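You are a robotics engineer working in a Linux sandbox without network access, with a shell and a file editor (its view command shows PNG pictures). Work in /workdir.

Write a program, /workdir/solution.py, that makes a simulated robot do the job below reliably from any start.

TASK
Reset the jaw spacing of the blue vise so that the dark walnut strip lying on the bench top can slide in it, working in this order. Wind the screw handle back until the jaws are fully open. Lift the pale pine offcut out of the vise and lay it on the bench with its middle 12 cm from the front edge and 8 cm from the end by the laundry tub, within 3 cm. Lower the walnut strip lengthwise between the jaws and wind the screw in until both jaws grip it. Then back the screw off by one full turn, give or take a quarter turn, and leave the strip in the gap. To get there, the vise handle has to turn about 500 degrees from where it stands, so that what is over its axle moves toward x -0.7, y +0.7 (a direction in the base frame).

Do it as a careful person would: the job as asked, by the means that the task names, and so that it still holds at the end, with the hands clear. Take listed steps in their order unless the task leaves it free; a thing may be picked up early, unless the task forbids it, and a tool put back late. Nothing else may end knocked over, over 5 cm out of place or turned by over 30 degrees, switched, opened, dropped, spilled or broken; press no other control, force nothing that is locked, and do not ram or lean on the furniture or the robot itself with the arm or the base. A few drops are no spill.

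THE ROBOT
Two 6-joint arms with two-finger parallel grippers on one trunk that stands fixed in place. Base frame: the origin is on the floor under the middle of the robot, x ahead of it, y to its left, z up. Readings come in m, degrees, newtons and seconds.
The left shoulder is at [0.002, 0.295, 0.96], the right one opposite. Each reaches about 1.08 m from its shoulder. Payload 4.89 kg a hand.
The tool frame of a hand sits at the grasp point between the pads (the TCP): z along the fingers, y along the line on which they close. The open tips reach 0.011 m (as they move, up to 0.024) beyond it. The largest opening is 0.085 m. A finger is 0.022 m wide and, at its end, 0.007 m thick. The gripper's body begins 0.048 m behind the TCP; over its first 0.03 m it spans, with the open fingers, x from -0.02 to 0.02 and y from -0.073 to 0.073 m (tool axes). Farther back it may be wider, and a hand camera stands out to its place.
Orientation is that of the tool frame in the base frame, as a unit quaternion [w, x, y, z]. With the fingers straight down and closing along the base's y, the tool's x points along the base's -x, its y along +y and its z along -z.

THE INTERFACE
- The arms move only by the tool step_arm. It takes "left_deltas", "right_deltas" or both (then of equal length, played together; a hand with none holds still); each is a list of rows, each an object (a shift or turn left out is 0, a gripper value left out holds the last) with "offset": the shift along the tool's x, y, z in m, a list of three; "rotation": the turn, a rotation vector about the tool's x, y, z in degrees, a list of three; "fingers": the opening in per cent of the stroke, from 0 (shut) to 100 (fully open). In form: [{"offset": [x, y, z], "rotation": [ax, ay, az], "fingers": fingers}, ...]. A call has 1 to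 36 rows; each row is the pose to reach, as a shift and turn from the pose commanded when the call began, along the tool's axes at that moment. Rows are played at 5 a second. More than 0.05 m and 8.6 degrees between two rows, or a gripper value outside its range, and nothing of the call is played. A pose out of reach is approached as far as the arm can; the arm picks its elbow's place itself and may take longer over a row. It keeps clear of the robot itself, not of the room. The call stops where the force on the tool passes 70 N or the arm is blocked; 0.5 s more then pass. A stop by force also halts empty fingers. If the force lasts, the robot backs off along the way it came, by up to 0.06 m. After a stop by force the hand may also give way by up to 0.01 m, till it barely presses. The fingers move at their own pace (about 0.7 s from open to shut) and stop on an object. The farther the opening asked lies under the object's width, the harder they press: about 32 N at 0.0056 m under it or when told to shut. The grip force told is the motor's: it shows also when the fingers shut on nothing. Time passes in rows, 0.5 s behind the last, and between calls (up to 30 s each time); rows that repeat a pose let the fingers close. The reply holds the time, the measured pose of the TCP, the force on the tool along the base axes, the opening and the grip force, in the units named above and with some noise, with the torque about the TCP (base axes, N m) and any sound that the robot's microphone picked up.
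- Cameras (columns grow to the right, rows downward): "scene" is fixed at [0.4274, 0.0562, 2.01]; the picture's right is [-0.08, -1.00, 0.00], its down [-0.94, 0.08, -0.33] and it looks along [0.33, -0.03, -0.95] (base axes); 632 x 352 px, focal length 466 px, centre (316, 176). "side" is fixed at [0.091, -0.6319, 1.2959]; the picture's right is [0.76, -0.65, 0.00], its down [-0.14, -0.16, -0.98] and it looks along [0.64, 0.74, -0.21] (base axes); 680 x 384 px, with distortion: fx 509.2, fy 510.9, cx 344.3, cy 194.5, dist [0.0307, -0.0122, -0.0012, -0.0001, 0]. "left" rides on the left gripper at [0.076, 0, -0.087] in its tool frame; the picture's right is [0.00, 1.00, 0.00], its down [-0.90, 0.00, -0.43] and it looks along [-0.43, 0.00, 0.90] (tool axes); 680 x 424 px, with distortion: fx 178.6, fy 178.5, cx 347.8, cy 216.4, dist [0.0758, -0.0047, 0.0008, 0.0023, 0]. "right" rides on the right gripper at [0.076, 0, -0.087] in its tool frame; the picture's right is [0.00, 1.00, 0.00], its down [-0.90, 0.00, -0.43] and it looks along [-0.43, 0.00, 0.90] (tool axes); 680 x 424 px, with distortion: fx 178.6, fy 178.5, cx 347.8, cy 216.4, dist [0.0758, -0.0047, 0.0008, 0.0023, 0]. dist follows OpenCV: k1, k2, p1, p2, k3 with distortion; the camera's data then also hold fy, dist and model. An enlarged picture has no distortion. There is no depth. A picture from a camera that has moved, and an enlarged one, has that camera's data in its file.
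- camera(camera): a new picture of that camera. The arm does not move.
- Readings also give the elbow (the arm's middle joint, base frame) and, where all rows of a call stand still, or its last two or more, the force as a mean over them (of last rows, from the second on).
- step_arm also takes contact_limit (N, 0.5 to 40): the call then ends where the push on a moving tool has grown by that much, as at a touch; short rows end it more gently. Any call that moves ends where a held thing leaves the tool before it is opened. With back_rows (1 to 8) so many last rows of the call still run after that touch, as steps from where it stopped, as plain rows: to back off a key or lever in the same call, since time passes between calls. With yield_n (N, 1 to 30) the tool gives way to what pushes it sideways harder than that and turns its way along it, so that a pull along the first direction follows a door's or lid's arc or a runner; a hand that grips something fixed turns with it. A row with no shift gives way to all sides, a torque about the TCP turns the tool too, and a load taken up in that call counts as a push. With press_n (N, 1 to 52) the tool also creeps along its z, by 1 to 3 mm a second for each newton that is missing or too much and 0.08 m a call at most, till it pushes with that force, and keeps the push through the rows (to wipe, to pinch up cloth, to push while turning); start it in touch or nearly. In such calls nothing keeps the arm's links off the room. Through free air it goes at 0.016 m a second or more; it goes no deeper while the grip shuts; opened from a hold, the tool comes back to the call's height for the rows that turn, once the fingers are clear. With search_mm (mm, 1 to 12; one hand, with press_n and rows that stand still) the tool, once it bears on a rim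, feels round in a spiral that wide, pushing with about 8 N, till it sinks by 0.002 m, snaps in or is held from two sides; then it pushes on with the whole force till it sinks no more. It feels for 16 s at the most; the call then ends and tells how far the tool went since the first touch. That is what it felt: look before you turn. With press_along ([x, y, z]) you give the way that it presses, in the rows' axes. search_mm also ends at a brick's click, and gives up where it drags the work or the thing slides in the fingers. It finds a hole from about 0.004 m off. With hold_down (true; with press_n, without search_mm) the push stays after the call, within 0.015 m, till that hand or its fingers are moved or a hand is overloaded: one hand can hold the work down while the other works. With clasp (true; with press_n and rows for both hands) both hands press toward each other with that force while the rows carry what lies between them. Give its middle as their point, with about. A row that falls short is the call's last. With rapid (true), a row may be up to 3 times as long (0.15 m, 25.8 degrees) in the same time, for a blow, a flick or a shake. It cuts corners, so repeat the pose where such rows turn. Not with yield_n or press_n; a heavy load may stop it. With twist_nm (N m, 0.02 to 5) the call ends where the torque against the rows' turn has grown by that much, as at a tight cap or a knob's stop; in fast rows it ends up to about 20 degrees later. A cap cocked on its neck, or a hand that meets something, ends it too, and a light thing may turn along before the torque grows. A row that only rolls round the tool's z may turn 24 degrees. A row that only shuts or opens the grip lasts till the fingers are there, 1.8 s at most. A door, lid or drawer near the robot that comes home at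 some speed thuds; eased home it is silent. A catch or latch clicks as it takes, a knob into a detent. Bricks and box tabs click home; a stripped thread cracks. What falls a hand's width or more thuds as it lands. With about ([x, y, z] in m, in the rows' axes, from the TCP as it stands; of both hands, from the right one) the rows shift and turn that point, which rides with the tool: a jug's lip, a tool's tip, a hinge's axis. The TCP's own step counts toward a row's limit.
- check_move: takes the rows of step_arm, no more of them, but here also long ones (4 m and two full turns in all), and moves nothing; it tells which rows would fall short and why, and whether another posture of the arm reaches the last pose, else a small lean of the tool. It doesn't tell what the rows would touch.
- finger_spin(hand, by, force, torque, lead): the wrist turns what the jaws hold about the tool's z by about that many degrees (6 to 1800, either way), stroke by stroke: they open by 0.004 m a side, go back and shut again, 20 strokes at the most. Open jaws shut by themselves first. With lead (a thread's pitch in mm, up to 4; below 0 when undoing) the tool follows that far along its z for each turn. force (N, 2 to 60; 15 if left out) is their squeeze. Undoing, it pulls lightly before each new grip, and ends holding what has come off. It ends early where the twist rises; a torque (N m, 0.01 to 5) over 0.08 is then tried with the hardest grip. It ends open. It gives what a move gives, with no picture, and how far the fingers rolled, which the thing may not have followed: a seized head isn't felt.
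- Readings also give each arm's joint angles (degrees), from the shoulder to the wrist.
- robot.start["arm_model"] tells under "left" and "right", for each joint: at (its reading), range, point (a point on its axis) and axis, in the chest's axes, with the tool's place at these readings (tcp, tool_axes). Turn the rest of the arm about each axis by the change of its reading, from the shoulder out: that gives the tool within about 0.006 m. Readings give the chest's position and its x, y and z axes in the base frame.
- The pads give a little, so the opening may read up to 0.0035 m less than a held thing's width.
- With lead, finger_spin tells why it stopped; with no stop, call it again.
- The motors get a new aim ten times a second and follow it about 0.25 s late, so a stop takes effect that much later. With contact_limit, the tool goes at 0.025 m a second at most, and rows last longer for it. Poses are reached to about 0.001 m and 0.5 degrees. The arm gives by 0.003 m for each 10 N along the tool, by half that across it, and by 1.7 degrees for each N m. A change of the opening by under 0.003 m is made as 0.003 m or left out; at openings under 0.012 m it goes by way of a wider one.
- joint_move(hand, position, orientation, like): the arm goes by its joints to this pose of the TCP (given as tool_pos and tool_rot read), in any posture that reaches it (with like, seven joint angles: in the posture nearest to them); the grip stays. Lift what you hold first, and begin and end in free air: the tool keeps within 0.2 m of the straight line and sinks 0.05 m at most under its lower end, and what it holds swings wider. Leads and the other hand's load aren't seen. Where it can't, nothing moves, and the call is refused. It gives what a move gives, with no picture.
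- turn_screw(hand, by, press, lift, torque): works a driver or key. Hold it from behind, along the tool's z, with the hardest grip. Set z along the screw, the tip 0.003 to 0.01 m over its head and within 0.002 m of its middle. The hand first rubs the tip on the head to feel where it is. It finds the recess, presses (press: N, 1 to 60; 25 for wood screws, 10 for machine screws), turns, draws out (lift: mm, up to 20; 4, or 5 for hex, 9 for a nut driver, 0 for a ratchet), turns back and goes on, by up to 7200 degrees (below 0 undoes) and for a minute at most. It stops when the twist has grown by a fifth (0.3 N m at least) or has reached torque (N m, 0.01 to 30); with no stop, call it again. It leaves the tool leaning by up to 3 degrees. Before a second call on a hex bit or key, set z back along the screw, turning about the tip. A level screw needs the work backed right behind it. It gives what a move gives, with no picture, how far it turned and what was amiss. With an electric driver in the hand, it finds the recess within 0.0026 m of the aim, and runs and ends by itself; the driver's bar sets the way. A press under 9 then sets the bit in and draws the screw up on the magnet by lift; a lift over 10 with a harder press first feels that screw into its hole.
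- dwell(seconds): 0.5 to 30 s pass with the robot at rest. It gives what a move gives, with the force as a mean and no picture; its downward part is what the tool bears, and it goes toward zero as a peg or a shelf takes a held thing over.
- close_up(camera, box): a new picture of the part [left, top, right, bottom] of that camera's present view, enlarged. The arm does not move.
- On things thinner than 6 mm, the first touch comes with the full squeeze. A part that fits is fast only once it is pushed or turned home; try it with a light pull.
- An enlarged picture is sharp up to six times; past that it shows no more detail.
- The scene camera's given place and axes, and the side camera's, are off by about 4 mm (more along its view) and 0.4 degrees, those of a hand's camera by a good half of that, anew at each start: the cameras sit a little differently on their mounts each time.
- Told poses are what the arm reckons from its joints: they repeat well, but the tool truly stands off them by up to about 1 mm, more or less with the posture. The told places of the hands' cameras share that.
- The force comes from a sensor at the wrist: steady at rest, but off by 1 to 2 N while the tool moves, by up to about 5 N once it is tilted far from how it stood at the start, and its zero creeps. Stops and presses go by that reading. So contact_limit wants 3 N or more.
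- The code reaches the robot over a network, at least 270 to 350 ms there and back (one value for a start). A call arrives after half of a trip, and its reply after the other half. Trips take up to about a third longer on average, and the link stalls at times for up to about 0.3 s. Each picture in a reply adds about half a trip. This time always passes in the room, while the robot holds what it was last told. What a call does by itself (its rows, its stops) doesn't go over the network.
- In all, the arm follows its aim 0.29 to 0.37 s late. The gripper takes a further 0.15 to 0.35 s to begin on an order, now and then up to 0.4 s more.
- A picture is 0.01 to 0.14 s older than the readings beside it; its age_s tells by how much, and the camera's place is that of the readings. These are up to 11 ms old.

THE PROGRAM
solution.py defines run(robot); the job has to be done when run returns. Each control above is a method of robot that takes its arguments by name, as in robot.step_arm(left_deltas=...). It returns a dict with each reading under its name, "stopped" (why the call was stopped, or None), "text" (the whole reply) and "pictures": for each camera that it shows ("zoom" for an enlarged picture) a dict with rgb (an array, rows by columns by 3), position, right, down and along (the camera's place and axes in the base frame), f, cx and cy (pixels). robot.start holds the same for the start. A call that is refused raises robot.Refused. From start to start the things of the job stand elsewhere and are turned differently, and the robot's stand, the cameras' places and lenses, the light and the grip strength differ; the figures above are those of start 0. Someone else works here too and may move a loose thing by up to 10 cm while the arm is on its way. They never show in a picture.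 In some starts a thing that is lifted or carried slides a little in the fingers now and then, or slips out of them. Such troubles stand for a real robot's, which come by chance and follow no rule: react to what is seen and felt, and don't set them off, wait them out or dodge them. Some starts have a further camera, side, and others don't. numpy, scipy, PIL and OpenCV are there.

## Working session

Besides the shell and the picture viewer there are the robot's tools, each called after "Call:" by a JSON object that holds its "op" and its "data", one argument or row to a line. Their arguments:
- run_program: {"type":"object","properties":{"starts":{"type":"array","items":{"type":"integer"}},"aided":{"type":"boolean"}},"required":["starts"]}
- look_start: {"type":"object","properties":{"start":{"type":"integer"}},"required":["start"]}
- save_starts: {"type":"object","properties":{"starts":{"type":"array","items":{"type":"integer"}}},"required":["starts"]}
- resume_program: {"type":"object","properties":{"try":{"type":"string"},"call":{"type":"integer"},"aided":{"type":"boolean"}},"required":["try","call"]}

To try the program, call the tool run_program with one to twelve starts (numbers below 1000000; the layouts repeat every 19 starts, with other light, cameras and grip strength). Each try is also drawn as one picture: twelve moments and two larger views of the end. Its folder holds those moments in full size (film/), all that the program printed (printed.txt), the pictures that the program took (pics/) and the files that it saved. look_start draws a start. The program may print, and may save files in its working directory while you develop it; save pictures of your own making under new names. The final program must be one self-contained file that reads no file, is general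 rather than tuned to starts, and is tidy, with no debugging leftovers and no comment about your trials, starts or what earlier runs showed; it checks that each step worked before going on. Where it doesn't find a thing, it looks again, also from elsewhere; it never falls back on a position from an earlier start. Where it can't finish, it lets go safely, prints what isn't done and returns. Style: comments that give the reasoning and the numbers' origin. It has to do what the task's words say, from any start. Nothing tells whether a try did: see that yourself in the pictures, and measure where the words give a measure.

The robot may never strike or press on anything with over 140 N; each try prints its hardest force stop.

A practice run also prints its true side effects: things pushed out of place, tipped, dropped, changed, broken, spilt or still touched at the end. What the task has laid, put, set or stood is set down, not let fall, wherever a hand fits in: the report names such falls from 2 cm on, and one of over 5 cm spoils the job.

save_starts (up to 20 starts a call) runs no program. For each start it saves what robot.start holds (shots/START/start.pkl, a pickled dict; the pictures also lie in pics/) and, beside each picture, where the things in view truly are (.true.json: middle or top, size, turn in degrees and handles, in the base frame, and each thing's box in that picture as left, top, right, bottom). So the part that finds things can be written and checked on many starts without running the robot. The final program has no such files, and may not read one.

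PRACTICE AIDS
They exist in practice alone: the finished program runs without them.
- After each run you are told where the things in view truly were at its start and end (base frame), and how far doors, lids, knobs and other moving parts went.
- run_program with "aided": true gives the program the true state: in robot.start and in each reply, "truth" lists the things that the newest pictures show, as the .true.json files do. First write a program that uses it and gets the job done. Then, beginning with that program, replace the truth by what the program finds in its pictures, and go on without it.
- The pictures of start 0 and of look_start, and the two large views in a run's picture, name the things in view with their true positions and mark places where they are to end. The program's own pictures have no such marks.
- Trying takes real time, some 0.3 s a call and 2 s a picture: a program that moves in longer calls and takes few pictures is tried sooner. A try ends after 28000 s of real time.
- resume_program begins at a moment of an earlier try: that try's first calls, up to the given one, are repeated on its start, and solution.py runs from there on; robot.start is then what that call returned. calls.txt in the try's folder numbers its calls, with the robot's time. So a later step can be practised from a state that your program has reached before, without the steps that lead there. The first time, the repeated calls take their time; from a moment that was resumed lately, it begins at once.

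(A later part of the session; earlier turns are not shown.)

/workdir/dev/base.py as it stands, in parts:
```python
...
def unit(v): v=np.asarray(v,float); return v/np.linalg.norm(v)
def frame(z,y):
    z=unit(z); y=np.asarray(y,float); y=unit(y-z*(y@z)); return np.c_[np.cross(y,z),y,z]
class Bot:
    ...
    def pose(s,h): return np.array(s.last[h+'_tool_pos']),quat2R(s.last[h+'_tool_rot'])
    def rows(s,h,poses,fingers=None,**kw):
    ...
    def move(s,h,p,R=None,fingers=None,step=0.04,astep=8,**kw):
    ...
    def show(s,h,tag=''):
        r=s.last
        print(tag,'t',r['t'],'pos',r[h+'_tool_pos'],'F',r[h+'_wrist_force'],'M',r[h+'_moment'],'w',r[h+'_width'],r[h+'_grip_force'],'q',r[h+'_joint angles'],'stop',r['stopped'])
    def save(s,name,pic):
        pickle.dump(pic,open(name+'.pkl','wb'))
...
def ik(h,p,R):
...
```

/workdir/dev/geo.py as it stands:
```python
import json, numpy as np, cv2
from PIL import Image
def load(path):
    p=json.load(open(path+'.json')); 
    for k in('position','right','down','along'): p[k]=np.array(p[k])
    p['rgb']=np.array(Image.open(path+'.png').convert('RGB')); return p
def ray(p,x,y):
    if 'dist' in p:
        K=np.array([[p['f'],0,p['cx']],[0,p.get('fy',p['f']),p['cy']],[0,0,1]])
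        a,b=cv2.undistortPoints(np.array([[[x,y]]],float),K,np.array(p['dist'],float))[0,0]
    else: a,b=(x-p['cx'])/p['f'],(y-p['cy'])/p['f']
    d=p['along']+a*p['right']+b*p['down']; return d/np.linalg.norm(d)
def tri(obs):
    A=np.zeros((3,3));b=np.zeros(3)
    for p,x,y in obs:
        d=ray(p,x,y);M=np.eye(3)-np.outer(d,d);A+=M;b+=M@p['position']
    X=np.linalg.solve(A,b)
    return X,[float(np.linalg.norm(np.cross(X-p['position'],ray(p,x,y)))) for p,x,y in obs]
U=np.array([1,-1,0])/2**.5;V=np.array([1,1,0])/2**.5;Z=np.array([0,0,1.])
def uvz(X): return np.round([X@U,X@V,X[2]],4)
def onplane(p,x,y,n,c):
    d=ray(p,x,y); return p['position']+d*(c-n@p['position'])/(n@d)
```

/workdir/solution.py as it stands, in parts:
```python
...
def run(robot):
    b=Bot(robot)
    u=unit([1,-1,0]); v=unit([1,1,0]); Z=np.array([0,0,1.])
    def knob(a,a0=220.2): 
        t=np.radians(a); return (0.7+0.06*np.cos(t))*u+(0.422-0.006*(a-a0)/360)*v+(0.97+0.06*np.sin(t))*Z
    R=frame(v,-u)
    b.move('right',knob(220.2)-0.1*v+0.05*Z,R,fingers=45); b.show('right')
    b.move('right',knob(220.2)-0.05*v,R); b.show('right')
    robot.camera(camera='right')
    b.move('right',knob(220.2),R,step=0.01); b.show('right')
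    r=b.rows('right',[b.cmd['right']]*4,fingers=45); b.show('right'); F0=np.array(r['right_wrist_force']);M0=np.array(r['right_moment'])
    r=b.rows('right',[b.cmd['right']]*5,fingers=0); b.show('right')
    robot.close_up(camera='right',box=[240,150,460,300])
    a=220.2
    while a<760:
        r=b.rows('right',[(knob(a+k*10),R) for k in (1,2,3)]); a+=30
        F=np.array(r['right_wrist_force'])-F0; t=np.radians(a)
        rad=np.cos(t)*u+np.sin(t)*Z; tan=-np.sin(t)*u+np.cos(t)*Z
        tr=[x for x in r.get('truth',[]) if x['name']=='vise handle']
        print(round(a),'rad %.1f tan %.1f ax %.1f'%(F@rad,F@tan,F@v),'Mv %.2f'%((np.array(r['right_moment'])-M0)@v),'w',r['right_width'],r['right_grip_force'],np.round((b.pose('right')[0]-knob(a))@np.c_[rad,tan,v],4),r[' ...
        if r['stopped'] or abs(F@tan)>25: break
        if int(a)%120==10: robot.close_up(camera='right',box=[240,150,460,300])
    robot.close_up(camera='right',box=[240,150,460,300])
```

Call:
{"op": "run_program", "data": {
  "starts": [0],
  "aided": true
}}

```text
start 0: the program ran to its end; ended at 29 s after 19 calls; force stops 0; side effects: vise handle is still touched; picture: runs/004_start0/film.png
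truly, at the start (base frame, m): vise handle middle [0.813, -0.161, 0.96], turned to 499.8 degrees (shut 0.0, open 2820.0); pine offcut middle [0.887, -0.103, 1.03], turned 135.0 degrees; walnut offcut middle [1.059, 0.195, 0.919], turned -121.0 degrees
truly, at the end (base frame, m): vise handle middle [0.808, -0.163, 0.978], turned to 211.6 degrees (shut 0.0, open 2820.0); pine offcut middle [0.883, -0.107, 1.03], turned 135.0 degrees; walnut offcut middle [1.059, 0.195, 0.919], turned -121.0 degrees; vise jaw middle [0.89, -0.1, 0.988], slid to 0.0035 (shut 0.0, open 0.047); second caliper slider middle [1.092, -0.093, 0.904], slid to -0.0 (shut 0.0, open 0.13); vernier caliper middle [1.125, -0.148, 0.904], turned -45.0 degrees
truly, parts that move: vise handle turns from 0 (shut) to 2820 (open) degrees: 499.8 at the start, 211.6 to 499.8 on the way, 211.6 at the end; vise jaw slides from 0 (shut) to 47 (open) mm: 8.3 at the start, 3.5 to 8.3 on the way, 3.5 at the end; second caliper slider slides from 0 (shut) to 130 (open) mm: -0 at the start, -0 to -0 on the way, -0 at the end
 t 3.8 pos [0.6901, -0.235, 0.9807] F [0.0, -0.6, 2.4] M [-0.09, 0.15, 0.12] w 0.038 0.0 q [-15.3, 46.9, 0.0, 113.9, 250.8, 29.7, 0.0] stop None
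 t 5.2 pos [0.7262, -0.1991, 0.9313] F [0.1, -0.8, 2.2] M [-0.06, 0.14, 0.14] w 0.038 0.1 q [-10.0, 55.5, 0.0, 105.2, 251.0, 34.9, 0.1] stop None
 t 7.9 pos [0.7612, -0.1643, 0.9311] F [-0.2, -0.7, 1.5] M [0.0, 0.07, 0.11] w 0.038 0.0 q [-5.4, 57.6, 0.0, 98.1, 245.8, 39.5, 0.0] stop None
 t 9.7 pos [0.7612, -0.1643, 0.9311] F [0.0, -0.9, 1.7] M [-0.01, 0.07, 0.13] w 0.038 0.0 q [-5.4, 57.6, 0.0, 98.1, 245.8, 39.5, 0.0] stop None
 t 12.2 pos [0.7612, -0.1643, 0.931] F [-0.2, -0.6, 1.3] M [0.04, 0.06, 0.04] w 0.0172 31.9 q [-5.4, 57.6, 0.0, 98.1, 245.8, 39.5, 0.2] stop None
250 rad 3.8 tan -11.2 ax -0.4 Mv -0.30 w 0.018 31.5 [ 0.0023 -0.0044  0.0004] None 244.8 14.4
280 rad -2.3 tan -12.2 ax -1.0 Mv -0.46 w 0.0172 32.1 [ 0.0008 -0.0047  0.0004] None 275.4 16.5
310 rad -3.6 tan -5.2 ax 0.6 Mv -0.09 w 0.0172 32.1 [-0.0009 -0.0021  0.0004] None 307.2 18.1
340 rad -4.1 tan -9.1 ax 0.4 Mv -0.21 w 0.018 32.1 [-0.0012 -0.0029  0.0003] None 333.8 19.7
370 rad 1.0 tan -8.3 ax 1.8 Mv -0.21 w 0.0164 32.1 [ 0.0008 -0.0027  0.0005] None 360.6 21.3
400 rad 15.6 tan -9.1 ax 6.3 Mv -0.25 w 0.0176 31.9 [ 0.0061 -0.0038  0.0003] None 388.2 23.4
430 rad 29.3 tan -10.5 ax 4.2 Mv -0.37 w 0.0164 32.0 [ 0.0109 -0.0038  0.    ] None 422.1 25.0
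460 rad 41.7 tan -5.8 ax 1.6 Mv -0.16 w 0.0108 31.6 [ 0.0168 -0.0017 -0.0006] None 461.0 26.6
490 rad 0.0 tan -0.3 ax 0.1 Mv 0.01 w 0.0 25.8 [ 0.0005 -0.0019 -0.0006] stopped in row 3 (right hand): the held thing left the tool; the commanded pose is now the measured one 508.4 28.6
```

```bash
cd /workdir; cat dev/base.py > solution.py; cat >> solution.py <<'EOF'
def run(robot):
    b=Bot(robot)
    u=unit([1,-1,0]); v=unit([1,1,0]); Z=np.array([0,0,1.])
    def rad(a): t=np.radians(a); return np.cos(t)*u+np.sin(t)*Z
    def knob(a,a0=220.2): return 0.7*u+0.97*Z+0.06*rad(a)+(0.422-0.006*(a-a0)/360)*v
    def Rk(a): x=rad(a); return np.c_[x,np.cross(v,x),v]
    def rep(a):
        r=b.last
        F=np.array(r['right_wrist_force'])-F0
        tr=[x for x in robot.close_up(camera='right',box=[240,150,460,300]).get('truth',[]) if x['name']=='vise handle']
        p=b.pose('right')[0]; am=np.degrees(np.arctan2(p[2]-0.97,p@u-0.7))%360
        print(round(a),'meas %.1f'%am,'rad %.1f tan %.1f ax %.1f'%(F@rad(am),F@rad(am+90),F@v),'Mv %.2f'%((np.array(r['right_moment'])-M0)@v),'w',r['right_width'],r['right_grip_force'],np.round((p-knob(a))@np.c_[rad(a),rad(a+90),v],4),r['stopped'],tr and round(720-tr[0]['now'],1),r['t'],r['right_joint angles'][-1])
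        return am
    a=220.2
    b.move('right',knob(a)-0.1*v+0.05*Z,Rk(a),fingers=45); b.show('right')
    b.move('right',knob(a)-0.05*v); b.show('right')
    b.move('right',knob(a),step=0.01); b.show('right')
    r=b.rows('right',[b.cmd['right']]*4,fingers=45); b.show('right'); F0=np.array(r['right_wrist_force']);M0=np.array(r['right_moment'])
    r=b.rows('right',[b.cmd['right']]*2,fingers=0); b.show('right')
    for i in range(3):
        b.rows('right',[(knob(a+k*8),Rk(a+k*8)) for k in range(1,10)]); a+=72; rep(a)
    b.rows('right',[b.cmd['right']]*2,fingers=45); rep(a)
    off=-330
    for j in range(2):
        b.rows('right',[(knob(a),Rk(a-165*j-k*165/8)) for k in range(1,9)]); b.show('right')
    b.rows('right',[b.cmd['right']]*2,fingers=0); rep(a)
    for i in range(5):
        r=b.rows('right',[(knob(a+k*8),Rk(off+a+k*8)) for k in range(1,10)],contact_limit=10); a+=72; am=rep(a)
        if r['stopped']: break
    print(r['text'])
    b.last=robot.dwell(seconds=0.5); rep(a)
    b.rows('right',[b.cmd['right']]*2,fingers=45); rep(a)
    b.move('right',b.cmd['right'][0]-0.1*v); rep(a)
EOF
```

```text
(no output)
```

Call:
{"op": "run_program", "data": {
  "starts": [0],
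  "aided": true
}}

```text
start 0: the program ran to its end; ended at 56 s after 31 calls; force stops 0; side effects: none; picture: runs/005_start0/film.png
truly, at the start (base frame, m): vise handle middle [0.813, -0.161, 0.96], turned to 499.8 degrees (shut 0.0, open 2820.0); pine offcut middle [0.887, -0.103, 1.03], turned 135.0 degrees; walnut offcut middle [1.059, 0.195, 0.919], turned -121.0 degrees
truly, at the end (base frame, m): vise handle middle [0.826, -0.186, 0.97], turned to 0.1 degrees (shut 0.0, open 2820.0); pine offcut middle [0.881, -0.109, 1.03], turned 135.0 degrees; walnut offcut middle [1.059, 0.195, 0.919], turned -121.0 degrees; vise jaw middle [0.888, -0.102, 0.988], slid to 0.0 (shut 0.0, open 0.047); second caliper slider middle [1.092, -0.093, 0.904], slid to -0.0 (shut 0.0, open 0.13); vernier caliper middle [1.125, -0.148, 0.904], turned -45.0 degrees
truly, parts that move: vise handle turns from 0 (shut) to 2820 (open) degrees: 499.8 at the start, -0 to 499.8 on the way, 0.1 at the end; vise jaw slides from 0 (shut) to 47 (open) mm: 8.3 at the start, -0 to 8.3 on the way, 0 at the end; second caliper slider slides from 0 (shut) to 130 (open) mm: -0 at the start, -0 to -0 on the way, -0 at the end
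.5 17.0 -94.6
436 meas 75.2 rad 0.7 tan -2.6 ax 1.7 Mv 0.08 w 0.0168 31.7 [ 0.0004 -0.001  -0.    ] None 435.4 20.3 -166.2
436 meas 76.9 rad -0.1 tan 0.4 ax 0.7 Mv 0.00 w 0.0384 0.1 [-0.0001  0.0007  0.0002] None 435.6 22.6 -166.2
 t 25.8 pos [0.8008, -0.2087, 1.0278] F [0.1, -0.6, 1.9] M [-0.04, 0.11, 0.1] w 0.0384 0.2 q [-9.5, 48.5, 0.0, 94.5, 232.7, 35.7, -1.3] stop None
 t 28.4 pos [0.8008, -0.209, 1.028] F [-0.3, -0.6, 2.2] M [-0.07, 0.12, 0.06] w 0.0384 0.1 q [-9.6, 48.8, 0.0, 94.2, 233.3, 35.4, 164.0] stop None
436 meas 75.9 rad 1.0 tan -0.9 ax 0.1 Mv -0.06 w 0.0176 32.0 [ 0.     -0.0004  0.0003] None 435.8 30.2 164.1
508 meas 146.7 rad -0.8 tan -6.5 ax 1.3 Mv -0.25 w 0.0176 31.7 [-0.     -0.0015  0.0001] None 506.7 34.8 91.6
580 meas 218.2 rad 0.3 tan -5.5 ax 0.1 Mv -0.11 w 0.0176 32.1 [ 0.0002 -0.0021  0.0002] None 578.0 39.3 19.8
652 meas 289.7 rad -2.2 tan -5.8 ax -0.1 Mv -0.15 w 0.0176 31.6 [ 0.0005 -0.0026  0.0001] None 649.2 43.9 -52.7
724 meas 0.4 rad 0.6 tan -0.6 ax 1.6 Mv -0.26 w 0.0176 31.8 [ 0.0008 -0.0041  0.0003] stopped in row 9 (right hand): the force on the tool changed by as much as was asked; the commanded pose now lies on the row's line, as far along as the tool got 720.0 48.9 -124.8
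t: 48.9
left_tool_pos: [0.3655, 0.1312, 1.3049]
left_tool_rot: [0.0, 0.0, 1.0, 0.0]
left_wrist_force: [-0.7, 0.6, -0.3]
left_moment: [-0.08, -0.1, -0.01]
left_width: 0.0852
left_grip_force: 0.0
left_joint angles: [24.8, -7.7, 0.0, 72.7, 65.0, 90.0, 24.8]
left_elbow: [0.005, 0.4381, 1.381]
right_tool_pos: [0.8307, -0.2454, 0.9704]
right_tool_rot: [-0.543, 0.707, -0.069, 0.447]
right_wrist_force: [1.3, -0.6, 1.2]
right_moment: [-0.18, -0.12, 0.15]
right_width: 0.0176
right_grip_force: 31.8
right_joint angles: [-12.6, 56.8, 0.0, 87.8, 233.6, 32.4, -124.8]
right_elbow: [0.409, -0.4909, 1.193]
right joints allow a turn about the tool's z of: [300.0, -50.0]
chest position: [0.0003, -0.0001, 0.9599]
chest axes: [[1.0, 0.0, -0.0001], [0.0, 1.0, 0.0], [0.0001, 0.0, 1.0]]
stopped in row 9 (right hand): the force on the tool changed by as much as was asked; the commanded pose now lies on the row's line, as far along as the tool got
724 meas 0.3 rad 0.1 tan -0.2 ax 0.6 Mv -0.00 w 0.0176 31.8 [ 0.0008 -0.0042  0.0003] None 719.9 50.7 -124.6
724 meas 0.7 rad -0.1 tan -0.4 ax 0.7 Mv 0.00 w 0.0384 0.0 [ 0.0004 -0.0037  0.0001] None 719.9 53.0 -124.6
724 meas 0.8 rad -0.3 tan -0.1 ax 1.3 Mv -0.02 w 0.0384 0.0 [-1.000e-04 -3.600e-03 -1.005e-01] None 719.9 55.3 -124.9
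```

```bash
cd /workdir; cat dev/base.py > solution.py; cat >> solution.py <<'EOF'
def run(robot):
    b=Bot.__new__(Bot); b.r=robot; b.last=robot.dwell(seconds=0.5); b.cmd={h:b.pose(h) for h in('left','right')}
    u=unit([1,-1,0]); v=unit([1,1,0]); Z=np.array([0,0,1.])
    def P(a,bb,c): return a*u+bb*v+c*Z
    def tilt(yaw,th,under=True):
        a=np.array([np.cos(np.radians(yaw)),np.sin(np.radians(yaw)),0]); z=a*np.sin(np.radians(th))-Z*np.cos(np.radians(th))
        return frame(z,np.cross(Z,a)*(1 if under else -1))
    def tr(name,cam='scene'):
        for x in robot.camera(camera=cam).get('truth',[]):
            if x['name'].startswith(name): c=np.array(x['centre']); print('   ',name,np.round([c@u,c@v,c[2]],4),x['yaw'],x['tilt'])
    R=tilt(-45,25)
    b.move('right',P(0.72,0.27,1.05),frame(v,-u)); b.show('right')
    b.move('left',P(0.617,0.546,1.15),R,fingers=75); b.show('left')
    robot.close_up(camera='left',box=[200,100,500,300])
    b.move('left',P(0.617,0.546,1.035),step=0.02); b.show('left')
    robot.close_up(camera='side',box=[330,100,570,300])
    robot.close_up(camera='right',box=[200,100,500,300])
    b.rows('left',[b.cmd['left']]*2,fingers=0); b.show('left'); tr('pine')
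    b.move('left',P(0.617,0.546,1.11),step=0.015); b.show('left'); tr('pine')
    for i in range(3): b.last=robot.dwell(seconds=5); b.show('left'); tr('pine')
    robot.close_up(camera='left',box=[200,100,500,300])
    b.move('left',P(0.53,0.557,1.11),tilt(45,25),step=0.02,astep=4); b.show('left'); tr('pine')
    b.move('left',P(0.53,0.557,0.955),step=0.02); b.show('left'); tr('pine')
    b.move('left',P(0.53,0.557,0.925),step=0.005,contact_limit=5); b.show('left'); tr('pine')
    b.rows('left',[b.cmd['left']]*2,fingers=75); b.show('left'); tr('pine')
    b.move('left',P(0.53,0.557,1.1)); b.show('left'); tr('pine')
    b.move('left',P(0.58,0.55,1.1),tilt(-45,25)); b.show('left')
    robot.close_up(camera='left',box=[240,120,460,260])
    b.move('left',P(0.65,0.55,1.15),tilt(-45,10)); b.show('left')
    robot.close_up(camera='left',box=[240,120,460,260])
    robot.close_up(camera='scene',box=[290,60,440,200])
EOF
```

```text
(no output)
```

Call:
{"op": "resume_program", "data": {
  "try": "005_start0",
  "call": 31,
  "aided": true
}}

```text
start 0: the program ran to its end; ended at 119 s after 34 calls; force stops 0; side effects: none; picture: runs/006_start0/film.png
truly, at the start (base frame, m): vise handle middle [0.813, -0.161, 0.96], turned to 499.8 degrees (shut 0.0, open 2820.0); pine offcut middle [0.887, -0.103, 1.03], turned 135.0 degrees; walnut offcut middle [1.059, 0.195, 0.919], turned -121.0 degrees
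truly, at the end (base frame, m): vise handle middle [0.826, -0.186, 0.97], turned to 0.1 degrees (shut 0.0, open 2820.0); pine offcut middle [0.826, 0.077, 0.93], turned -135.0 degrees; walnut offcut middle [1.059, 0.195, 0.919], turned -121.0 degrees; vise jaws top [0.884, -0.106, 1.0], turned -45.0 degrees; vise jaw middle [0.888, -0.102, 0.988], slid to 0.0 (shut 0.0, open 0.047); second caliper slider middle [1.092, -0.093, 0.904], slid to -0.0 (shut 0.0, open 0.13); vernier caliper middle [1.125, -0.148, 0.904], turned -45.0 degrees
truly, parts that move: vise handle turns from 0 (shut) to 2820 (open) degrees: 499.8 at the start, -0 to 499.8 on the way, 0.1 at the end; vise jaw slides from 0 (shut) to 47 (open) mm: 8.3 at the start, -0 to 8.3 on the way, 0 at the end; second caliper slider slides from 0 (shut) to 130 (open) mm: -0 at the start, -0 to -0 on the way, -0 at the end; third adjustable wrench jaw slides from 0 (shut) to 27 (open) mm: 0 at the start, 0 to 0 on the way, 0 at the end
pos [0.8227, -0.0509, 1.0357] F [-0.1, -1.2, 0.3] M [0.17, -0.02, 0.14] w 0.0408 30.3 q [20.3, 45.6, 0.0, 50.4, 119.0, 79.8, -22.6] stop None
    pine [0.7    0.5459 1.03  ] 135.0 0
 t 73.9 pos [0.8222, -0.0507, 1.1103] F [0.3, -1.3, -2.9] M [0.28, 0.13, 0.09] w 0.0408 30.7 q [20.3, 45.4, 0.0, 39.9, 108.2, 79.7, -22.6] stop None
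    pine [0.6993 0.5452 1.105 ] 135.0 0
 t 80.2 pos [0.8222, -0.0508, 1.1104] F [0.2, -1.0, -2.6] M [0.25, 0.14, 0.08] w 0.0408 30.4 q [20.3, 45.4, 0.0, 39.9, 108.2, 79.7, -22.6] stop None
    pine [0.6993 0.5452 1.105 ] 135.0 0
 t 86.6 pos [0.8222, -0.0508, 1.1104] F [0.1, -1.1, -2.6] M [0.26, 0.13, 0.09] w 0.0408 30.0 q [20.3, 45.4, 0.0, 39.9, 108.2, 79.7, -22.6] stop None
    pine [0.6993 0.5452 1.105 ] 135.0 0
 t 93.0 pos [0.8222, -0.0508, 1.1104] F [0.1, -1.3, -2.6] M [0.28, 0.12, 0.1] w 0.0408 30.0 q [20.3, 45.4, 0.0, 39.9, 108.2, 79.7, -22.6] stop None
    pine [0.6993 0.5452 1.105 ] 135.0 0
 t 100.8 pos [0.7686, 0.0185, 1.1102] F [0.8, 0.5, -3.1] M [-0.17, 0.21, 0.02] w 0.0404 29.5 q [26.9, 43.6, 0.0, 39.6, 91.6, 113.5, 69.8] stop None
    pine [0.5303 0.6378 1.104 ] -135.0 0
 t 103.9 pos [0.7694, 0.019, 0.9558] F [0.3, 1.2, -2.5] M [-0.32, 0.17, -0.01] w 0.0404 29.6 q [27.0, 45.5, 0.0, 58.9, 112.9, 113.9, 70.4] stop None
    pine [0.5303 0.6392 0.95  ] -135.0 0
STOP stopped in row 6 (left hand): the force on the tool changed by as much as was asked; the commanded pose now lies on the row's line, as far along as the tool got
 t 106.5 pos [0.7685, 0.0187, 0.936] F [0.6, 1.1, -1.8] M [-0.35, 0.23, -0.01] w 0.0404 30.1 q [27.0, 46.2, 0.0, 60.6, 115.2, 113.8, 70.4] stop stopped in row 6 (left hand): the force on the tool changed by as much as was asked; the commanded pose now lies on the row's line, as far along as the tool got
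    pine [0.5296 0.6385 0.93  ] -135.0 0
 t 109.0 pos [0.7687, 0.0189, 0.9361] F [0.2, 0.9, -0.6] M [-0.11, 0.0, -0.02] w 0.0644 0.0 q [27.0, 46.2, 0.0, 60.6, 115.2, 113.9, 70.4] stop None
    pine [0.5296 0.6385 0.93  ] -135.0 0
 t 111.6 pos [0.7697, 0.0198, 1.0997] F [0.7, 0.5, -0.9] M [-0.05, 0.05, 0.02] w 0.0644 0.1 q [26.8, 43.6, 0.0, 40.9, 92.7, 113.6, 70.2] stop None
    pine [0.5296 0.6385 0.93  ] -135.0 0
 t 115.5 pos [0.7997, -0.021, 1.0998] F [0.4, -0.2, 0.2] M [0.01, 0.06, 0.05] w 0.0644 0.1 q [18.7, 38.9, 0.0, 52.4, 113.8, 79.0, -24.4] stop None
 t 117.7 pos [0.8275, -0.0495, 1.1279] F [0.1, -0.5, -0.5] M [0.05, -0.01, 0.04] w 0.0644 0.1 q [21.0, 61.2, 0.0, 3.2, 79.4, 83.2, -23.3] stop None
```

```bash
cd /workdir; ls runs/006_start0/pics | grep zoom.png; cat > dev/mont.py <<'EOF'
import sys
from PIL import Image
out,cols,scale=sys.argv[1],int(sys.argv[2]),float(sys.argv[3]); ims=[Image.open(f).convert('RGB') for f in sys.argv[4:]]
ims=[i.resize((int(i.width*scale),int(i.height*scale)),Image.LANCZOS) for i in ims]
W=max(i.width for i in ims);H=max(i.height for i in ims)
m=Image.new('RGB',(W*cols,H*((len(ims)+cols-1)//cols)))
for j,im in enumerate(ims): m.paste(im,((j%cols)*W,(j//cols)*H))
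m.save(out)
EOF
python3 dev/mont.py dev/a.png 2 1 $(ls runs/006_start0/pics/*zoom.png | tail -7 | sed -n '2,7p')
```

```text
040_zoom.png
045_zoom.png
048_zoom.png
049_zoom.png
063_zoom.png
077_zoom.png
079_zoom.png
081_zoom.png
```

View /workdir/dev/a.png

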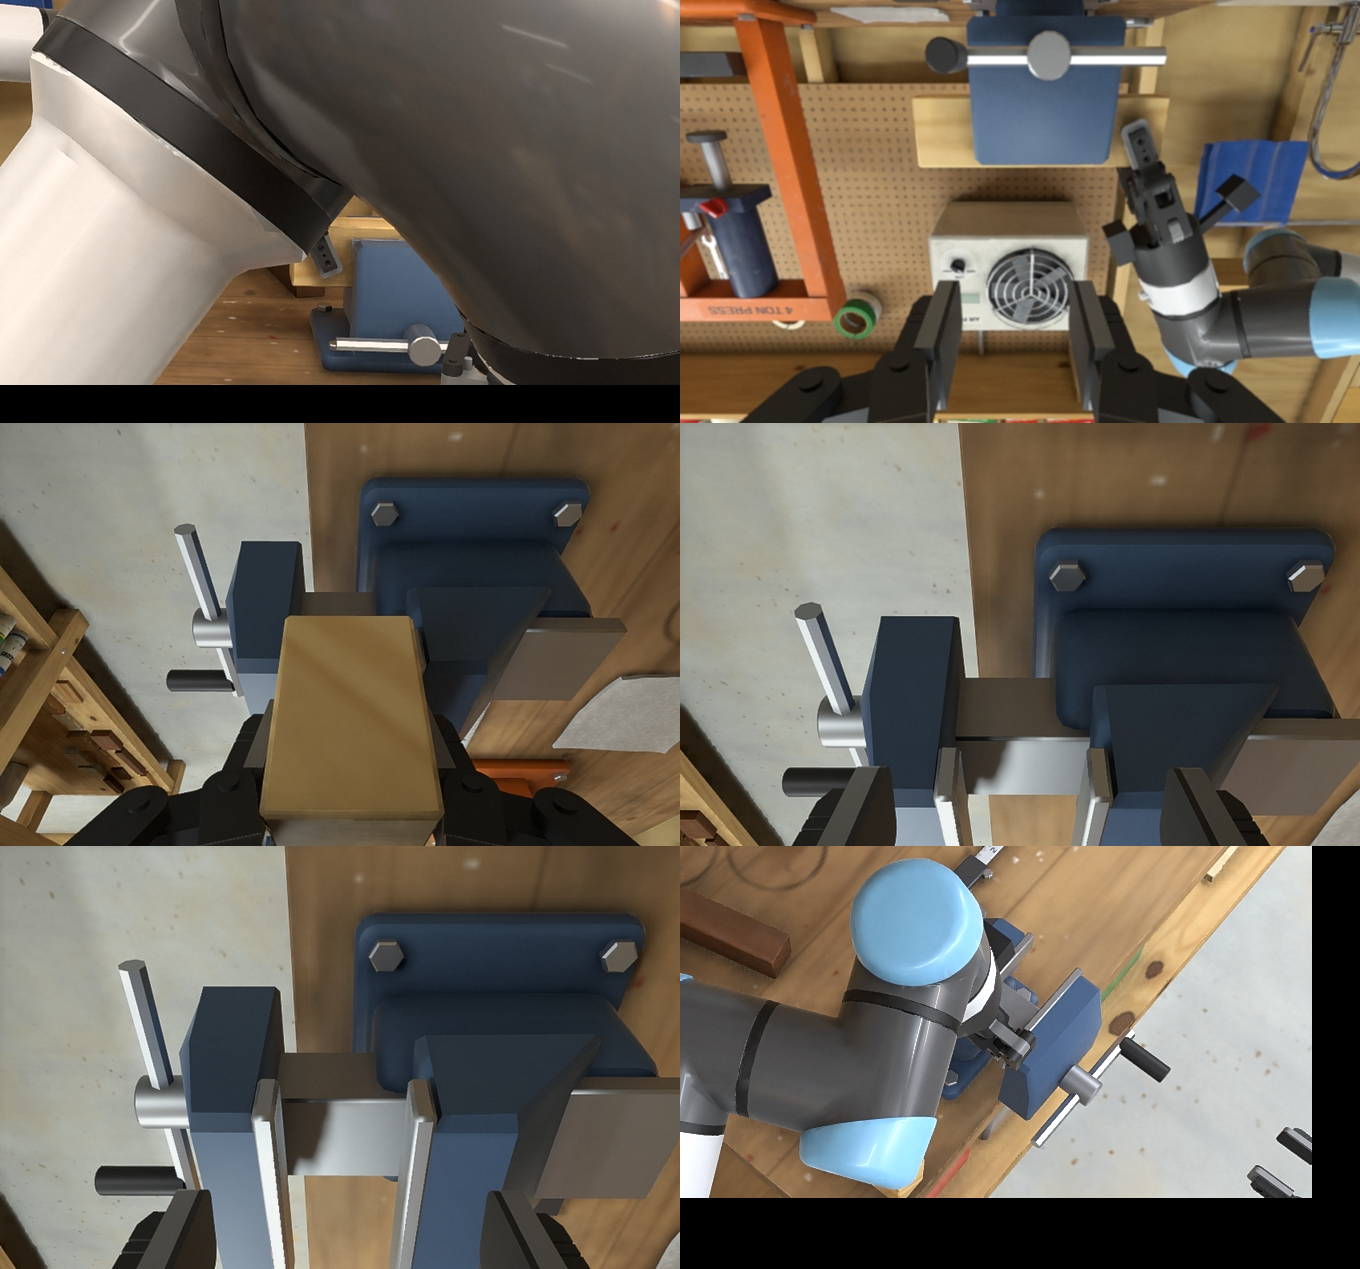

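```bash
cd /workdir/dev; python3 -c "
from geo import *
from base import *
D='../runs/006_start0/pics/'
a=load(D+'077_zoom');b=load(D+'079_zoom');r=load(D+'048_zoom')
def A(x,y): return (a,x-680,y-423)
def B(x,y): return (b,x,y-846)
print(uvz(a['position']),uvz(b['position']))
for n,o in dict(slideL=[A(960,737),B(283,1101)],slideR=[A(1086,794),B(398,1176)],slideLow=[A(960,679),B(283,1054)],mplate=[A(940,805),B(256,1130)],mplate_in=[A(958,805),B(275,1130)],fplate=[A(1092,805),B(413,1128)],fplate_out=[A(1111,805),B(433,1128)],
  bolt1=[A(1067,576),B(386,955)],bolt2=[A(1306,576),B(620,955)],base=[A(1050,529),B(370,913)],knobend=[A(784,780),B(96,1181)],barend=[A(809,610),B(133,966)],anvil=[A(1256,733),B(575,1093)],jawbottom=[A(881,617),B(203,987)]).items():
    X,e=tri(o);print(n,uvz(X),np.round(e,4))
for n,(x,y) in dict(s1=(340,1101),s2=(340,1176)).items(): print(n,uvz(onplane(b,x,y-846,Z,1.0)))
# camera cube seen from right hand: in plane v=0.546
p=np.array([0.8227,-0.0509,1.0357]); 
aa=np.array([1,-1,0])/2**.5; z=aa*np.sin(np.radians(25))-Z*np.cos(np.radians(25)); R=frame(z,np.cross(Z,aa))
for n,(x,y,vv) in dict(c1=(1237,176,.53),c2=(1259,193,.55),c3=(1236,211,.53),c4=(1219,195,.53),box=(1102,232,.53),box2=(1114,262,.53),tip=(1135,120,.51),body1=(1139,266,.546),body2=(1200,240,.546),w1=(1150,325,.546),w2=(1222,300,.546)).items():
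    X=onplane(r,x-680,y,V,vv); print(n,np.round(R.T@(X-p),3))
"
python3 -c "
from PIL import Image
im=Image.open('/workdir/runs/006_start0/pics/048_zoom.png').crop((380,80,680,400)).resize((900,960),Image.LANCZOS); im.save('/workdir/dev/a.png')"
```

```text
[0.4755 0.5513 1.1465] [0.5228 0.5513 1.1896]
slideL [0.677  0.5254 0.9935] [0.001 0.001]
slideR [0.7235 0.5843 0.9958] [0.0024 0.0024]
slideLow [0.674  0.5233 0.9596] [0.0009 0.0009]
mplate [0.6488 0.5228 1.0457] [0.0001 0.0001]
mplate_in [0.6489 0.5294 1.0457] [0.0001 0.0001]
fplate [0.6473 0.5774 1.0466] [0.0002 0.0002]
fplate_out [0.6473 0.5843 1.0466] [0.0001 0.0001]
bolt1 [0.6389 0.5755 0.9237] [0.0002 0.0002]
bolt2 [0.6396 0.6928 0.9233] [0.0006 0.0006]
base [0.6248 0.5675 0.9051] [0.0005 0.0005]
knobend [0.7636 0.4051 0.9611] [0.0002 0.0002]
barend [0.6251 0.4632 0.9655] [0.0002 0.0002]
anvil [0.6709 0.6571 0.996 ] [0.0007 0.0007]
jawbottom [0.6436 0.4872 0.9484] [0.0001 0.0001]
s1 [0.672  0.5523 1.    ]
s2 [0.7193 0.5524 1.    ]
c1 [-0.221 -0.016  0.021]
c2 [-0.239  0.004  0.051]
c3 [-0.209 -0.016  0.051]
c4 [-0.2   -0.016  0.031]
box [-0.091 -0.016  0.021]
box2 [-0.09  -0.016  0.053]
tip [-0.153 -0.036 -0.07 ]
body1 [-0.111  0.     0.072]
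body2 [-0.172  0.     0.071]
w1 [-0.099  0.     0.132]
w2 [-0.17   0.     0.135]
```

View /workdir/dev/a.png

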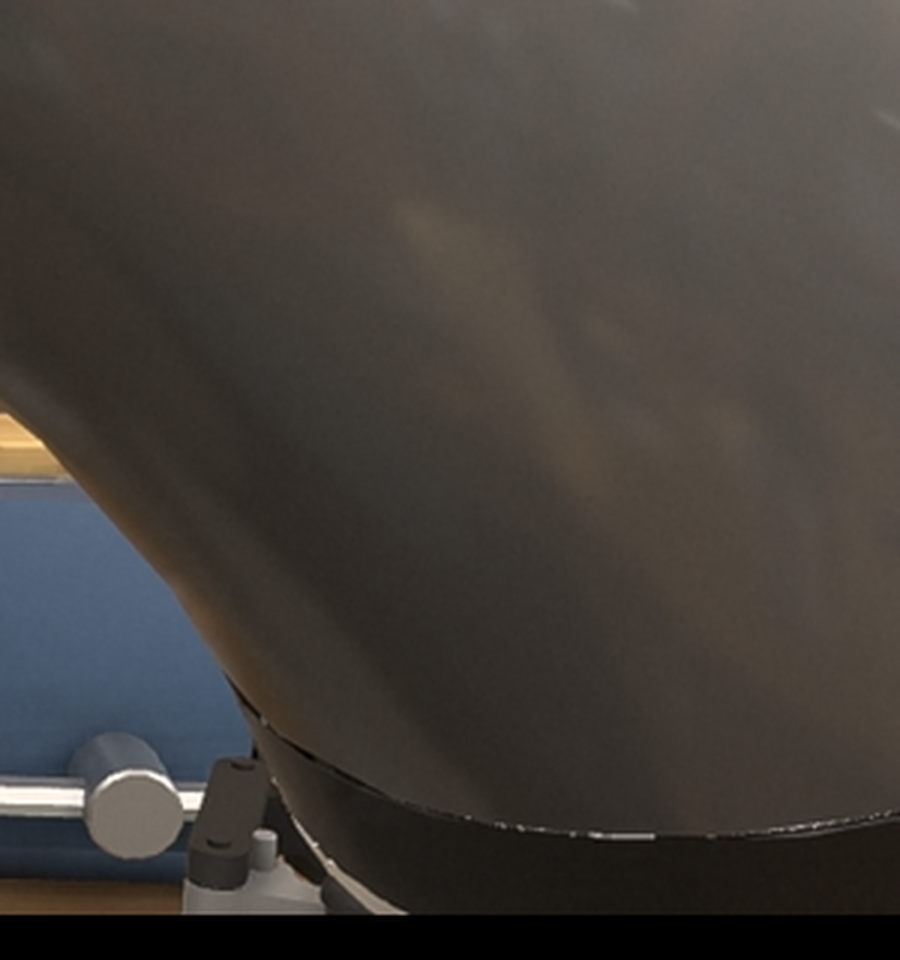

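```bash
cd /workdir/dev; python3 -c "
from geo import *
from base import *
D='../runs/006_start0/pics/'
r=load(D+'049_zoom')
p=np.array([0.8227,-0.0509,1.0357]); 
aa=np.array([1,-1,0])/2**.5; z=aa*np.sin(np.radians(25))-Z*np.cos(np.radians(25)); R=frame(z,np.cross(Z,aa))
for n,(x,y,vv) in dict(c1=(1237,176,.53),c2=(1259,193,.55),c3=(1236,211,.53),c4=(1219,195,.53),box=(1102,232,.53),box2=(1114,262,.53),tip=(1135,120,.52),body1=(1139,266,.546),body2=(1200,240,.546),w1=(1150,325,.546),w2=(1222,300,.546)).items():
    X=onplane(r,x-680,y,V,vv); print(n,np.round(R.T@(X-p),3))
"

```

```text
c1 [ 0.075 -0.016 -0.072]
c2 [ 0.1    0.004 -0.109]
c3 [ 0.067 -0.016 -0.106]
c4 [ 0.056 -0.016 -0.083]
box [-0.056 -0.016 -0.072]
box2 [-0.056 -0.016 -0.109]
tip [ 0.004 -0.026  0.018]
body1 [-0.033  0.    -0.134]
body2 [ 0.033  0.    -0.132]
w1 [-0.045  0.    -0.214]
w2 [ 0.038  0.    -0.215]
```

```bash
cd /workdir; tail -3 runs/006_start0/calls.txt; cat >> dev/base.py <<'EOF'
u=unit([1,-1,0]); v=unit([1,1,0]); Z=np.array([0,0,1.])
def P(a,bb,c): return a*u+bb*v+c*Z
def dirv(yaw): return np.array([np.cos(np.radians(yaw)),np.sin(np.radians(yaw)),0])
def tilt(yaw,th,under=True):
    a=dirv(yaw); z=a*np.sin(np.radians(th))-Z*np.cos(np.radians(th))
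    return frame(z,np.cross(Z,a)*(1 if under else -1))
def resume(robot):
    b=Bot.__new__(Bot); b.r=robot; b.last=robot.dwell(seconds=0.5); b.cmd={h:b.pose(h) for h in('left','right')}; return b
def tr(robot,name,cam='scene'):
    for x in robot.camera(camera=cam).get('truth',[]):
        if x['name'].startswith(name):
            c=np.array(x['centre']); print('   ',name,c,np.round([c@u,c@v,c[2]],4),x.get('yaw'),x.get('tilt'),x.get('now')); return x
def rollz(R,deg): return R@Rot.from_rotvec([0,0,np.radians(deg)]).as_matrix()
def goto(b,h,p,R,fingers=None,step=0.04):
    # straight line, with the last joint interpolated inside its range
    s=1 if h=='right' else -1
    p0,R0=b.cmd[h]; qa=b.last[h+'_joint angles'][-1]; qb=ik(h,p,R)[0][-1]
    z0,z1=R0[:,2],R[:,2]; ax=np.cross(z0,z1); ang=np.arctan2(np.linalg.norm(ax),z0@z1); ax=ax/max(np.linalg.norm(ax),1e-9)
    n=int(np.ceil(max(1,np.linalg.norm(p-p0)/step,(abs(qb-qa)+np.degrees(ang))/7)))
    poses=[]
    for k in range(1,n+1):
        t=k/n; pk=p0+(p-p0)*t; Rk=Rot.from_rotvec(ax*ang*t).as_matrix()@R0
        Rk=rollz(Rk,s*(qa+(qb-qa)*t-ik(h,pk,Rk)[0][-1])); poses.append((pk,Rk))
    for i in range(0,n,20):
        r=b.rows(h,poses[i:i+20],fingers)
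        if r['stopped']: print('STOP',r['stopped']); break
EOF
cat dev/base.py > solution.py; cat >> solution.py <<'EOF'
def run(robot):
    b=resume(robot)
    b.move('left',P(0.58,0.55,1.13),tilt(-45,25))
    w=tr(robot,'walnut'); c=np.array(w['centre']); a=dirv(59); n=dirv(-31)
    edge=c-0.08*a+0.019*n+0.019*Z
    R=tilt(-35,45,False); z=R[:,2]; x=R[:,0]
    p=edge-0.008*z+0.011*x
    print(ik('left',p,R),ik('left',p+0.04*Z-0.02*n,R))
    goto(b,'left',p+0.12*Z-0.06*n,R,fingers=0); b.show('left')
    robot.close_up(camera='left',box=[200,100,500,300])
    b.move('left',p+0.03*Z); b.show('left')
    b.move('left',p-0.01*Z,step=0.005,contact_limit=4); b.show('left'); print(p)
    tr(robot,'walnut')
    p=b.cmd['left'][0]; piv=c+0.045*a
    for k in range(1,5):
        q=piv+Rot.from_rotvec([0,0,-np.radians(10*k)]).apply(p-piv)
        b.move('left',q,step=0.01); b.show('left'); tr(robot,'walnut')
    robot.close_up(camera='left',box=[200,100,500,300])
    b.move('left',q+0.08*Z,step=0.02); b.show('left'); tr(robot,'walnut')
    robot.close_up(camera='scene',box=[150,30,400,200])
EOF
```

```text
63 117.7 s step_arm
64 118.0 s close_up
65 118.6 s close_up
```

Call:
{"op": "resume_program", "data": {
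  "try": "006_start0",
  "call": 65,
  "aided": true
}}

```text
start 0: the program ran to its end; ended at 147 s after 21 calls; force stops 0; side effects: walnut offcut was dragged, not carried; picture: runs/007_start0/film.png
truly, at the start (base frame, m): vise handle middle [0.813, -0.161, 0.96], turned to 499.8 degrees (shut 0.0, open 2820.0); pine offcut middle [0.887, -0.103, 1.03], turned 135.0 degrees; walnut offcut middle [1.059, 0.195, 0.919], turned -121.0 degrees
truly, at the end (base frame, m): vise handle middle [0.826, -0.186, 0.97], turned to 0.1 degrees (shut 0.0, open 2820.0); pine offcut middle [0.826, 0.077, 0.93], turned -135.0 degrees; walnut offcut middle [1.023, 0.231, 0.919], turned -148.0 degrees; vise jaws top [0.884, -0.106, 1.0], turned -45.0 degrees; third adjustable wrench jaw middle [1.032, 0.349, 0.907], slid to 0.0 (shut 0.0, open 0.027); vise jaw middle [0.888, -0.102, 0.988], slid to 0.0 (shut 0.0, open 0.047); adjustable wrench middle [1.11, 0.401, 0.907], turned -135.0 degrees; second caliper slider middle [1.092, -0.093, 0.904], slid to -0.0 (shut 0.0, open 0.13); vernier caliper middle [1.125, -0.148, 0.904], turned -45.0 degrees; wiping cloth middle [1.297, 0.0, 0.903], its own corners [[1.411, -0.004, 0.906], [1.304, 0.11, 0.903], [1.188, 0.005, 0.905], [1.295, -0.11, 0.903]], 100% lying open
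truly, parts that move: vise handle turns from 0 (shut) to 2820 (open) degrees: 499.8 at the start, 0.1 to 499.8 on the way, 0.1 at the end; vise jaw slides from 0 (shut) to 47 (open) mm: 0 at the start, 0 to 0 on the way, 0 at the end; second caliper slider slides from 0 (shut) to 130 (open) mm: -0 at the start, -0 to -0 on the way, -0 at the end; third adjustable wrench jaw slides from 0 (shut) to 27 (open) mm: 0 at the start, 0 to 0 on the way, 0 at the end; air filter fan turns from 0 (shut) to 360 (open) degrees: -0 at the start, -0 to -0 on the way, -0 at the end; air filter speed dial turns from 0 (shut) to 120 (open) degrees: -0 at the start, -0 to -0 on the way, -0 at the end
    walnut [1.059 0.195 0.919] [0.6109 0.8867 0.919 ] -121.0 0 None
(array([  4.9197217 ,  66.41439868,   0.        ,  34.30781512,
       141.592636  ,  69.24264662, 157.72744853]), np.float64(0.03628280547123852)) (array([  4.31394957,  60.47389641,   0.        ,  40.12426287,
       141.29291782,  68.84695941, 157.23627656]), np.float64(0.04949110584358185))
 t 130.0 pos [0.984, 0.1463, 1.0721] F [0.9, -1.2, 0.4] M [0.1, 0.07, 0.16] w 0.0 25.8 q [3.1, 50.3, 0.0, 47.3, 138.0, 68.2, 156.4] stop None
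 t 132.1 pos [1.0355, 0.1159, 0.9816] F [1.1, -1.2, -0.1] M [0.07, 0.07, 0.14] w 0.0 25.5 q [4.9, 65.2, 0.0, 32.2, 138.0, 69.3, 157.8] stop None
STOP stopped in row 9 (left hand): the force on the tool changed by as much as was asked; the commanded pose now lies on the row's line, as far along as the tool got
 t 134.8 pos [1.0359, 0.1161, 0.9518] F [0.2, -1.8, 0.8] M [0.15, 0.02, 0.24] w 0.0 26.0 q [4.9, 66.4, 0.0, 34.2, 141.3, 69.3, 157.9] stop stopped in row 9 (left hand): the force on the tool changed by as much as was asked; the commanded pose now lies on the row's line, as far along as the tool got
[1.03582082 0.11542415 0.95143503]
    walnut [1.059 0.195 0.919] [0.6109 0.8867 0.919 ] -121.0 0 None
 t 136.9 pos [1.0156, 0.1257, 0.9533] F [1.4, -2.1, 0.5] M [0.15, 0.09, 0.18] w 0.0 25.3 q [4.3, 61.6, 0.0, 43.6, 145.9, 68.9, 157.4] stop None
    walnut [1.049 0.201 0.919] [0.5996 0.8839 0.919 ] -128.0 0 None
 t 139.0 pos [0.9978, 0.1394, 0.9527] F [1.0, -2.2, -0.1] M [0.11, -0.02, 0.19] w 0.0 25.6 q [3.5, 58.0, 0.0, 50.9, 149.2, 68.3, 156.7] stop None
    walnut [1.039 0.21  0.919] [0.5862 0.8832 0.919 ] -135.0 0 None
 t 141.0 pos [0.9826, 0.1549, 0.9533] F [1.4, -2.2, 0.9] M [0.12, 0.1, 0.13] w 0.0 25.8 q [2.4, 54.9, 0.0, 56.7, 151.7, 67.6, 155.8] stop None
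    walnut [1.031 0.22  0.919] [0.5735 0.8846 0.919 ] -142.0 0 None
 t 143.1 pos [0.9706, 0.1731, 0.9529] F [2.2, -2.1, 2.5] M [0.08, 0.11, 0.09] w 0.0 25.7 q [1.1, 52.6, 0.0, 61.2, 153.5, 66.7, 154.7] stop None
    walnut [1.023 0.231 0.919] [0.56   0.8867 0.919 ] -148.0 0 None
 t 146.2 pos [0.9706, 0.1735, 1.0323] F [0.8, -1.0, -0.9] M [0.04, -0.02, 0.13] w 0.0 25.4 q [1.1, 48.4, 0.0, 56.7, 144.6, 66.8, 154.7] stop None
    walnut [1.023 0.231 0.919] [0.56   0.8867 0.919 ] -148.0 0 None
```

```bash
cd /workdir; tail -1 runs/007_start0/calls.txt; cat dev/base.py > solution.py; cat >> solution.py <<'EOF'
def run(robot):
    b=resume(robot)
    w=tr(robot,'walnut'); c=np.array(w['centre']); yaw=w['yaw']+180; a=dirv(yaw)
    R=tilt(yaw,20); p=c-0.08*a+0.011*Z
    print(ik('left',p,R))
    goto(b,'left',p+0.12*Z,R,fingers=75); b.show('left')
    robot.close_up(camera='left',box=[200,100,500,300])
    b.move('left',p,step=0.02); b.show('left')
    b.rows('left',[b.cmd['left']]*2,fingers=0); b.show('left'); tr(robot,'walnut')
    b.move('left',p+0.14*Z,step=0.02); b.show('left'); tr(robot,'walnut')
    goto(b,'left',P(0.618,0.5535,1.09),tilt(-45,20),step=0.02); b.show('left'); tr(robot,'walnut')
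    robot.close_up(camera='left',box=[200,100,500,300])
    robot.close_up(camera='right',box=[200,100,500,300])
    b.move('left',P(0.618,0.5535,1.02),step=0.005,contact_limit=4); b.show('left'); tr(robot,'walnut')
    b.rows('left',[b.cmd['left']]*2,fingers=70); b.show('left'); tr(robot,'walnut')
    b.move('left',P(0.58,0.5535,1.12),step=0.02); b.show('left'); tr(robot,'walnut')
    def rad(a): t=np.radians(a); return np.cos(t)*u+np.sin(t)*Z
    def knob(a,a0=220.2): return 0.7*u+0.97*Z+0.06*rad(a)+(0.422-0.006*(a-a0)/360)*v
    def Rk(a): x=rad(a); return np.c_[x,np.cross(v,x),v]
    def rep(a):
        r=b.last
        F=np.array(r['right_wrist_force'])-F0
        tr=[x for x in robot.close_up(camera='right',box=[240,150,460,300]).get('truth',[]) if x['name']=='vise handle']
        p=b.pose('right')[0]; am=np.degrees(np.arctan2(p[2]-0.97,p@u-0.7))%360
        print(round(a),'meas %.1f'%am,'rad %.1f tan %.1f ax %.1f'%(F@rad(am),F@rad(am+90),F@v),'Mv %.2f'%((np.array(r['right_moment'])-M0)@v),'w',r['right_width'],np.round((p-knob(a))@np.c_[rad(a),rad(a+90),v],4),(r['stopped'] or '')[:50],tr and round(720-tr[0]['now'],1),r['t'],r['right_joint angles'][-1])
        return a+(am-a+180)%360-180
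    a=720
    goto(b,'right',knob(a)-0.06*v,Rk(a+65),fingers=45); b.move('right',knob(a),step=0.02); b.show('right')
    r=b.rows('right',[b.cmd['right']]*3); F0=np.array(r['right_wrist_force']);M0=np.array(r['right_moment'])
    goto(b,'right',knob(a),Rk(a+20)); off=20
    b.rows('right',[b.cmd['right']]*2,fingers=0); rep(a)
    for j in range(2):
        for i in range(4):
            r=b.rows('right',[(knob(a-k*8),Rk(off+a-k*8)) for k in range(1,10)],contact_limit=10); a-=72; am=rep(a)
            if r['stopped']: break
        if r['stopped']: break
        b.rows('right',[b.cmd['right']]*2,fingers=45); off=0
        goto(b,'right',knob(a),Rk(a)); b.rows('right',[b.cmd['right']]*2,fingers=0); rep(a)
    a=am
    for i in range(5):
        r=b.rows('right',[(knob(a-k*2),Rk(off+a-k*2)) for k in range(1,3)]); a-=4; rep(a)
        if np.linalg.norm(np.array(r['right_wrist_force'])-F0)>25: break
    tr(robot,'walnut')
    for i in range(3):
        r=b.rows('right',[(knob(a+k*8),Rk(off+a+k*8)) for k in range(1,10)],contact_limit=10); a+=72; a=rep(a)
    b.rows('right',[b.cmd['right']]*2,fingers=45); b.move('right',b.cmd['right'][0]-0.1*v); tr(robot,'walnut')
EOF
```

```text
86 147.0 s close_up
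```

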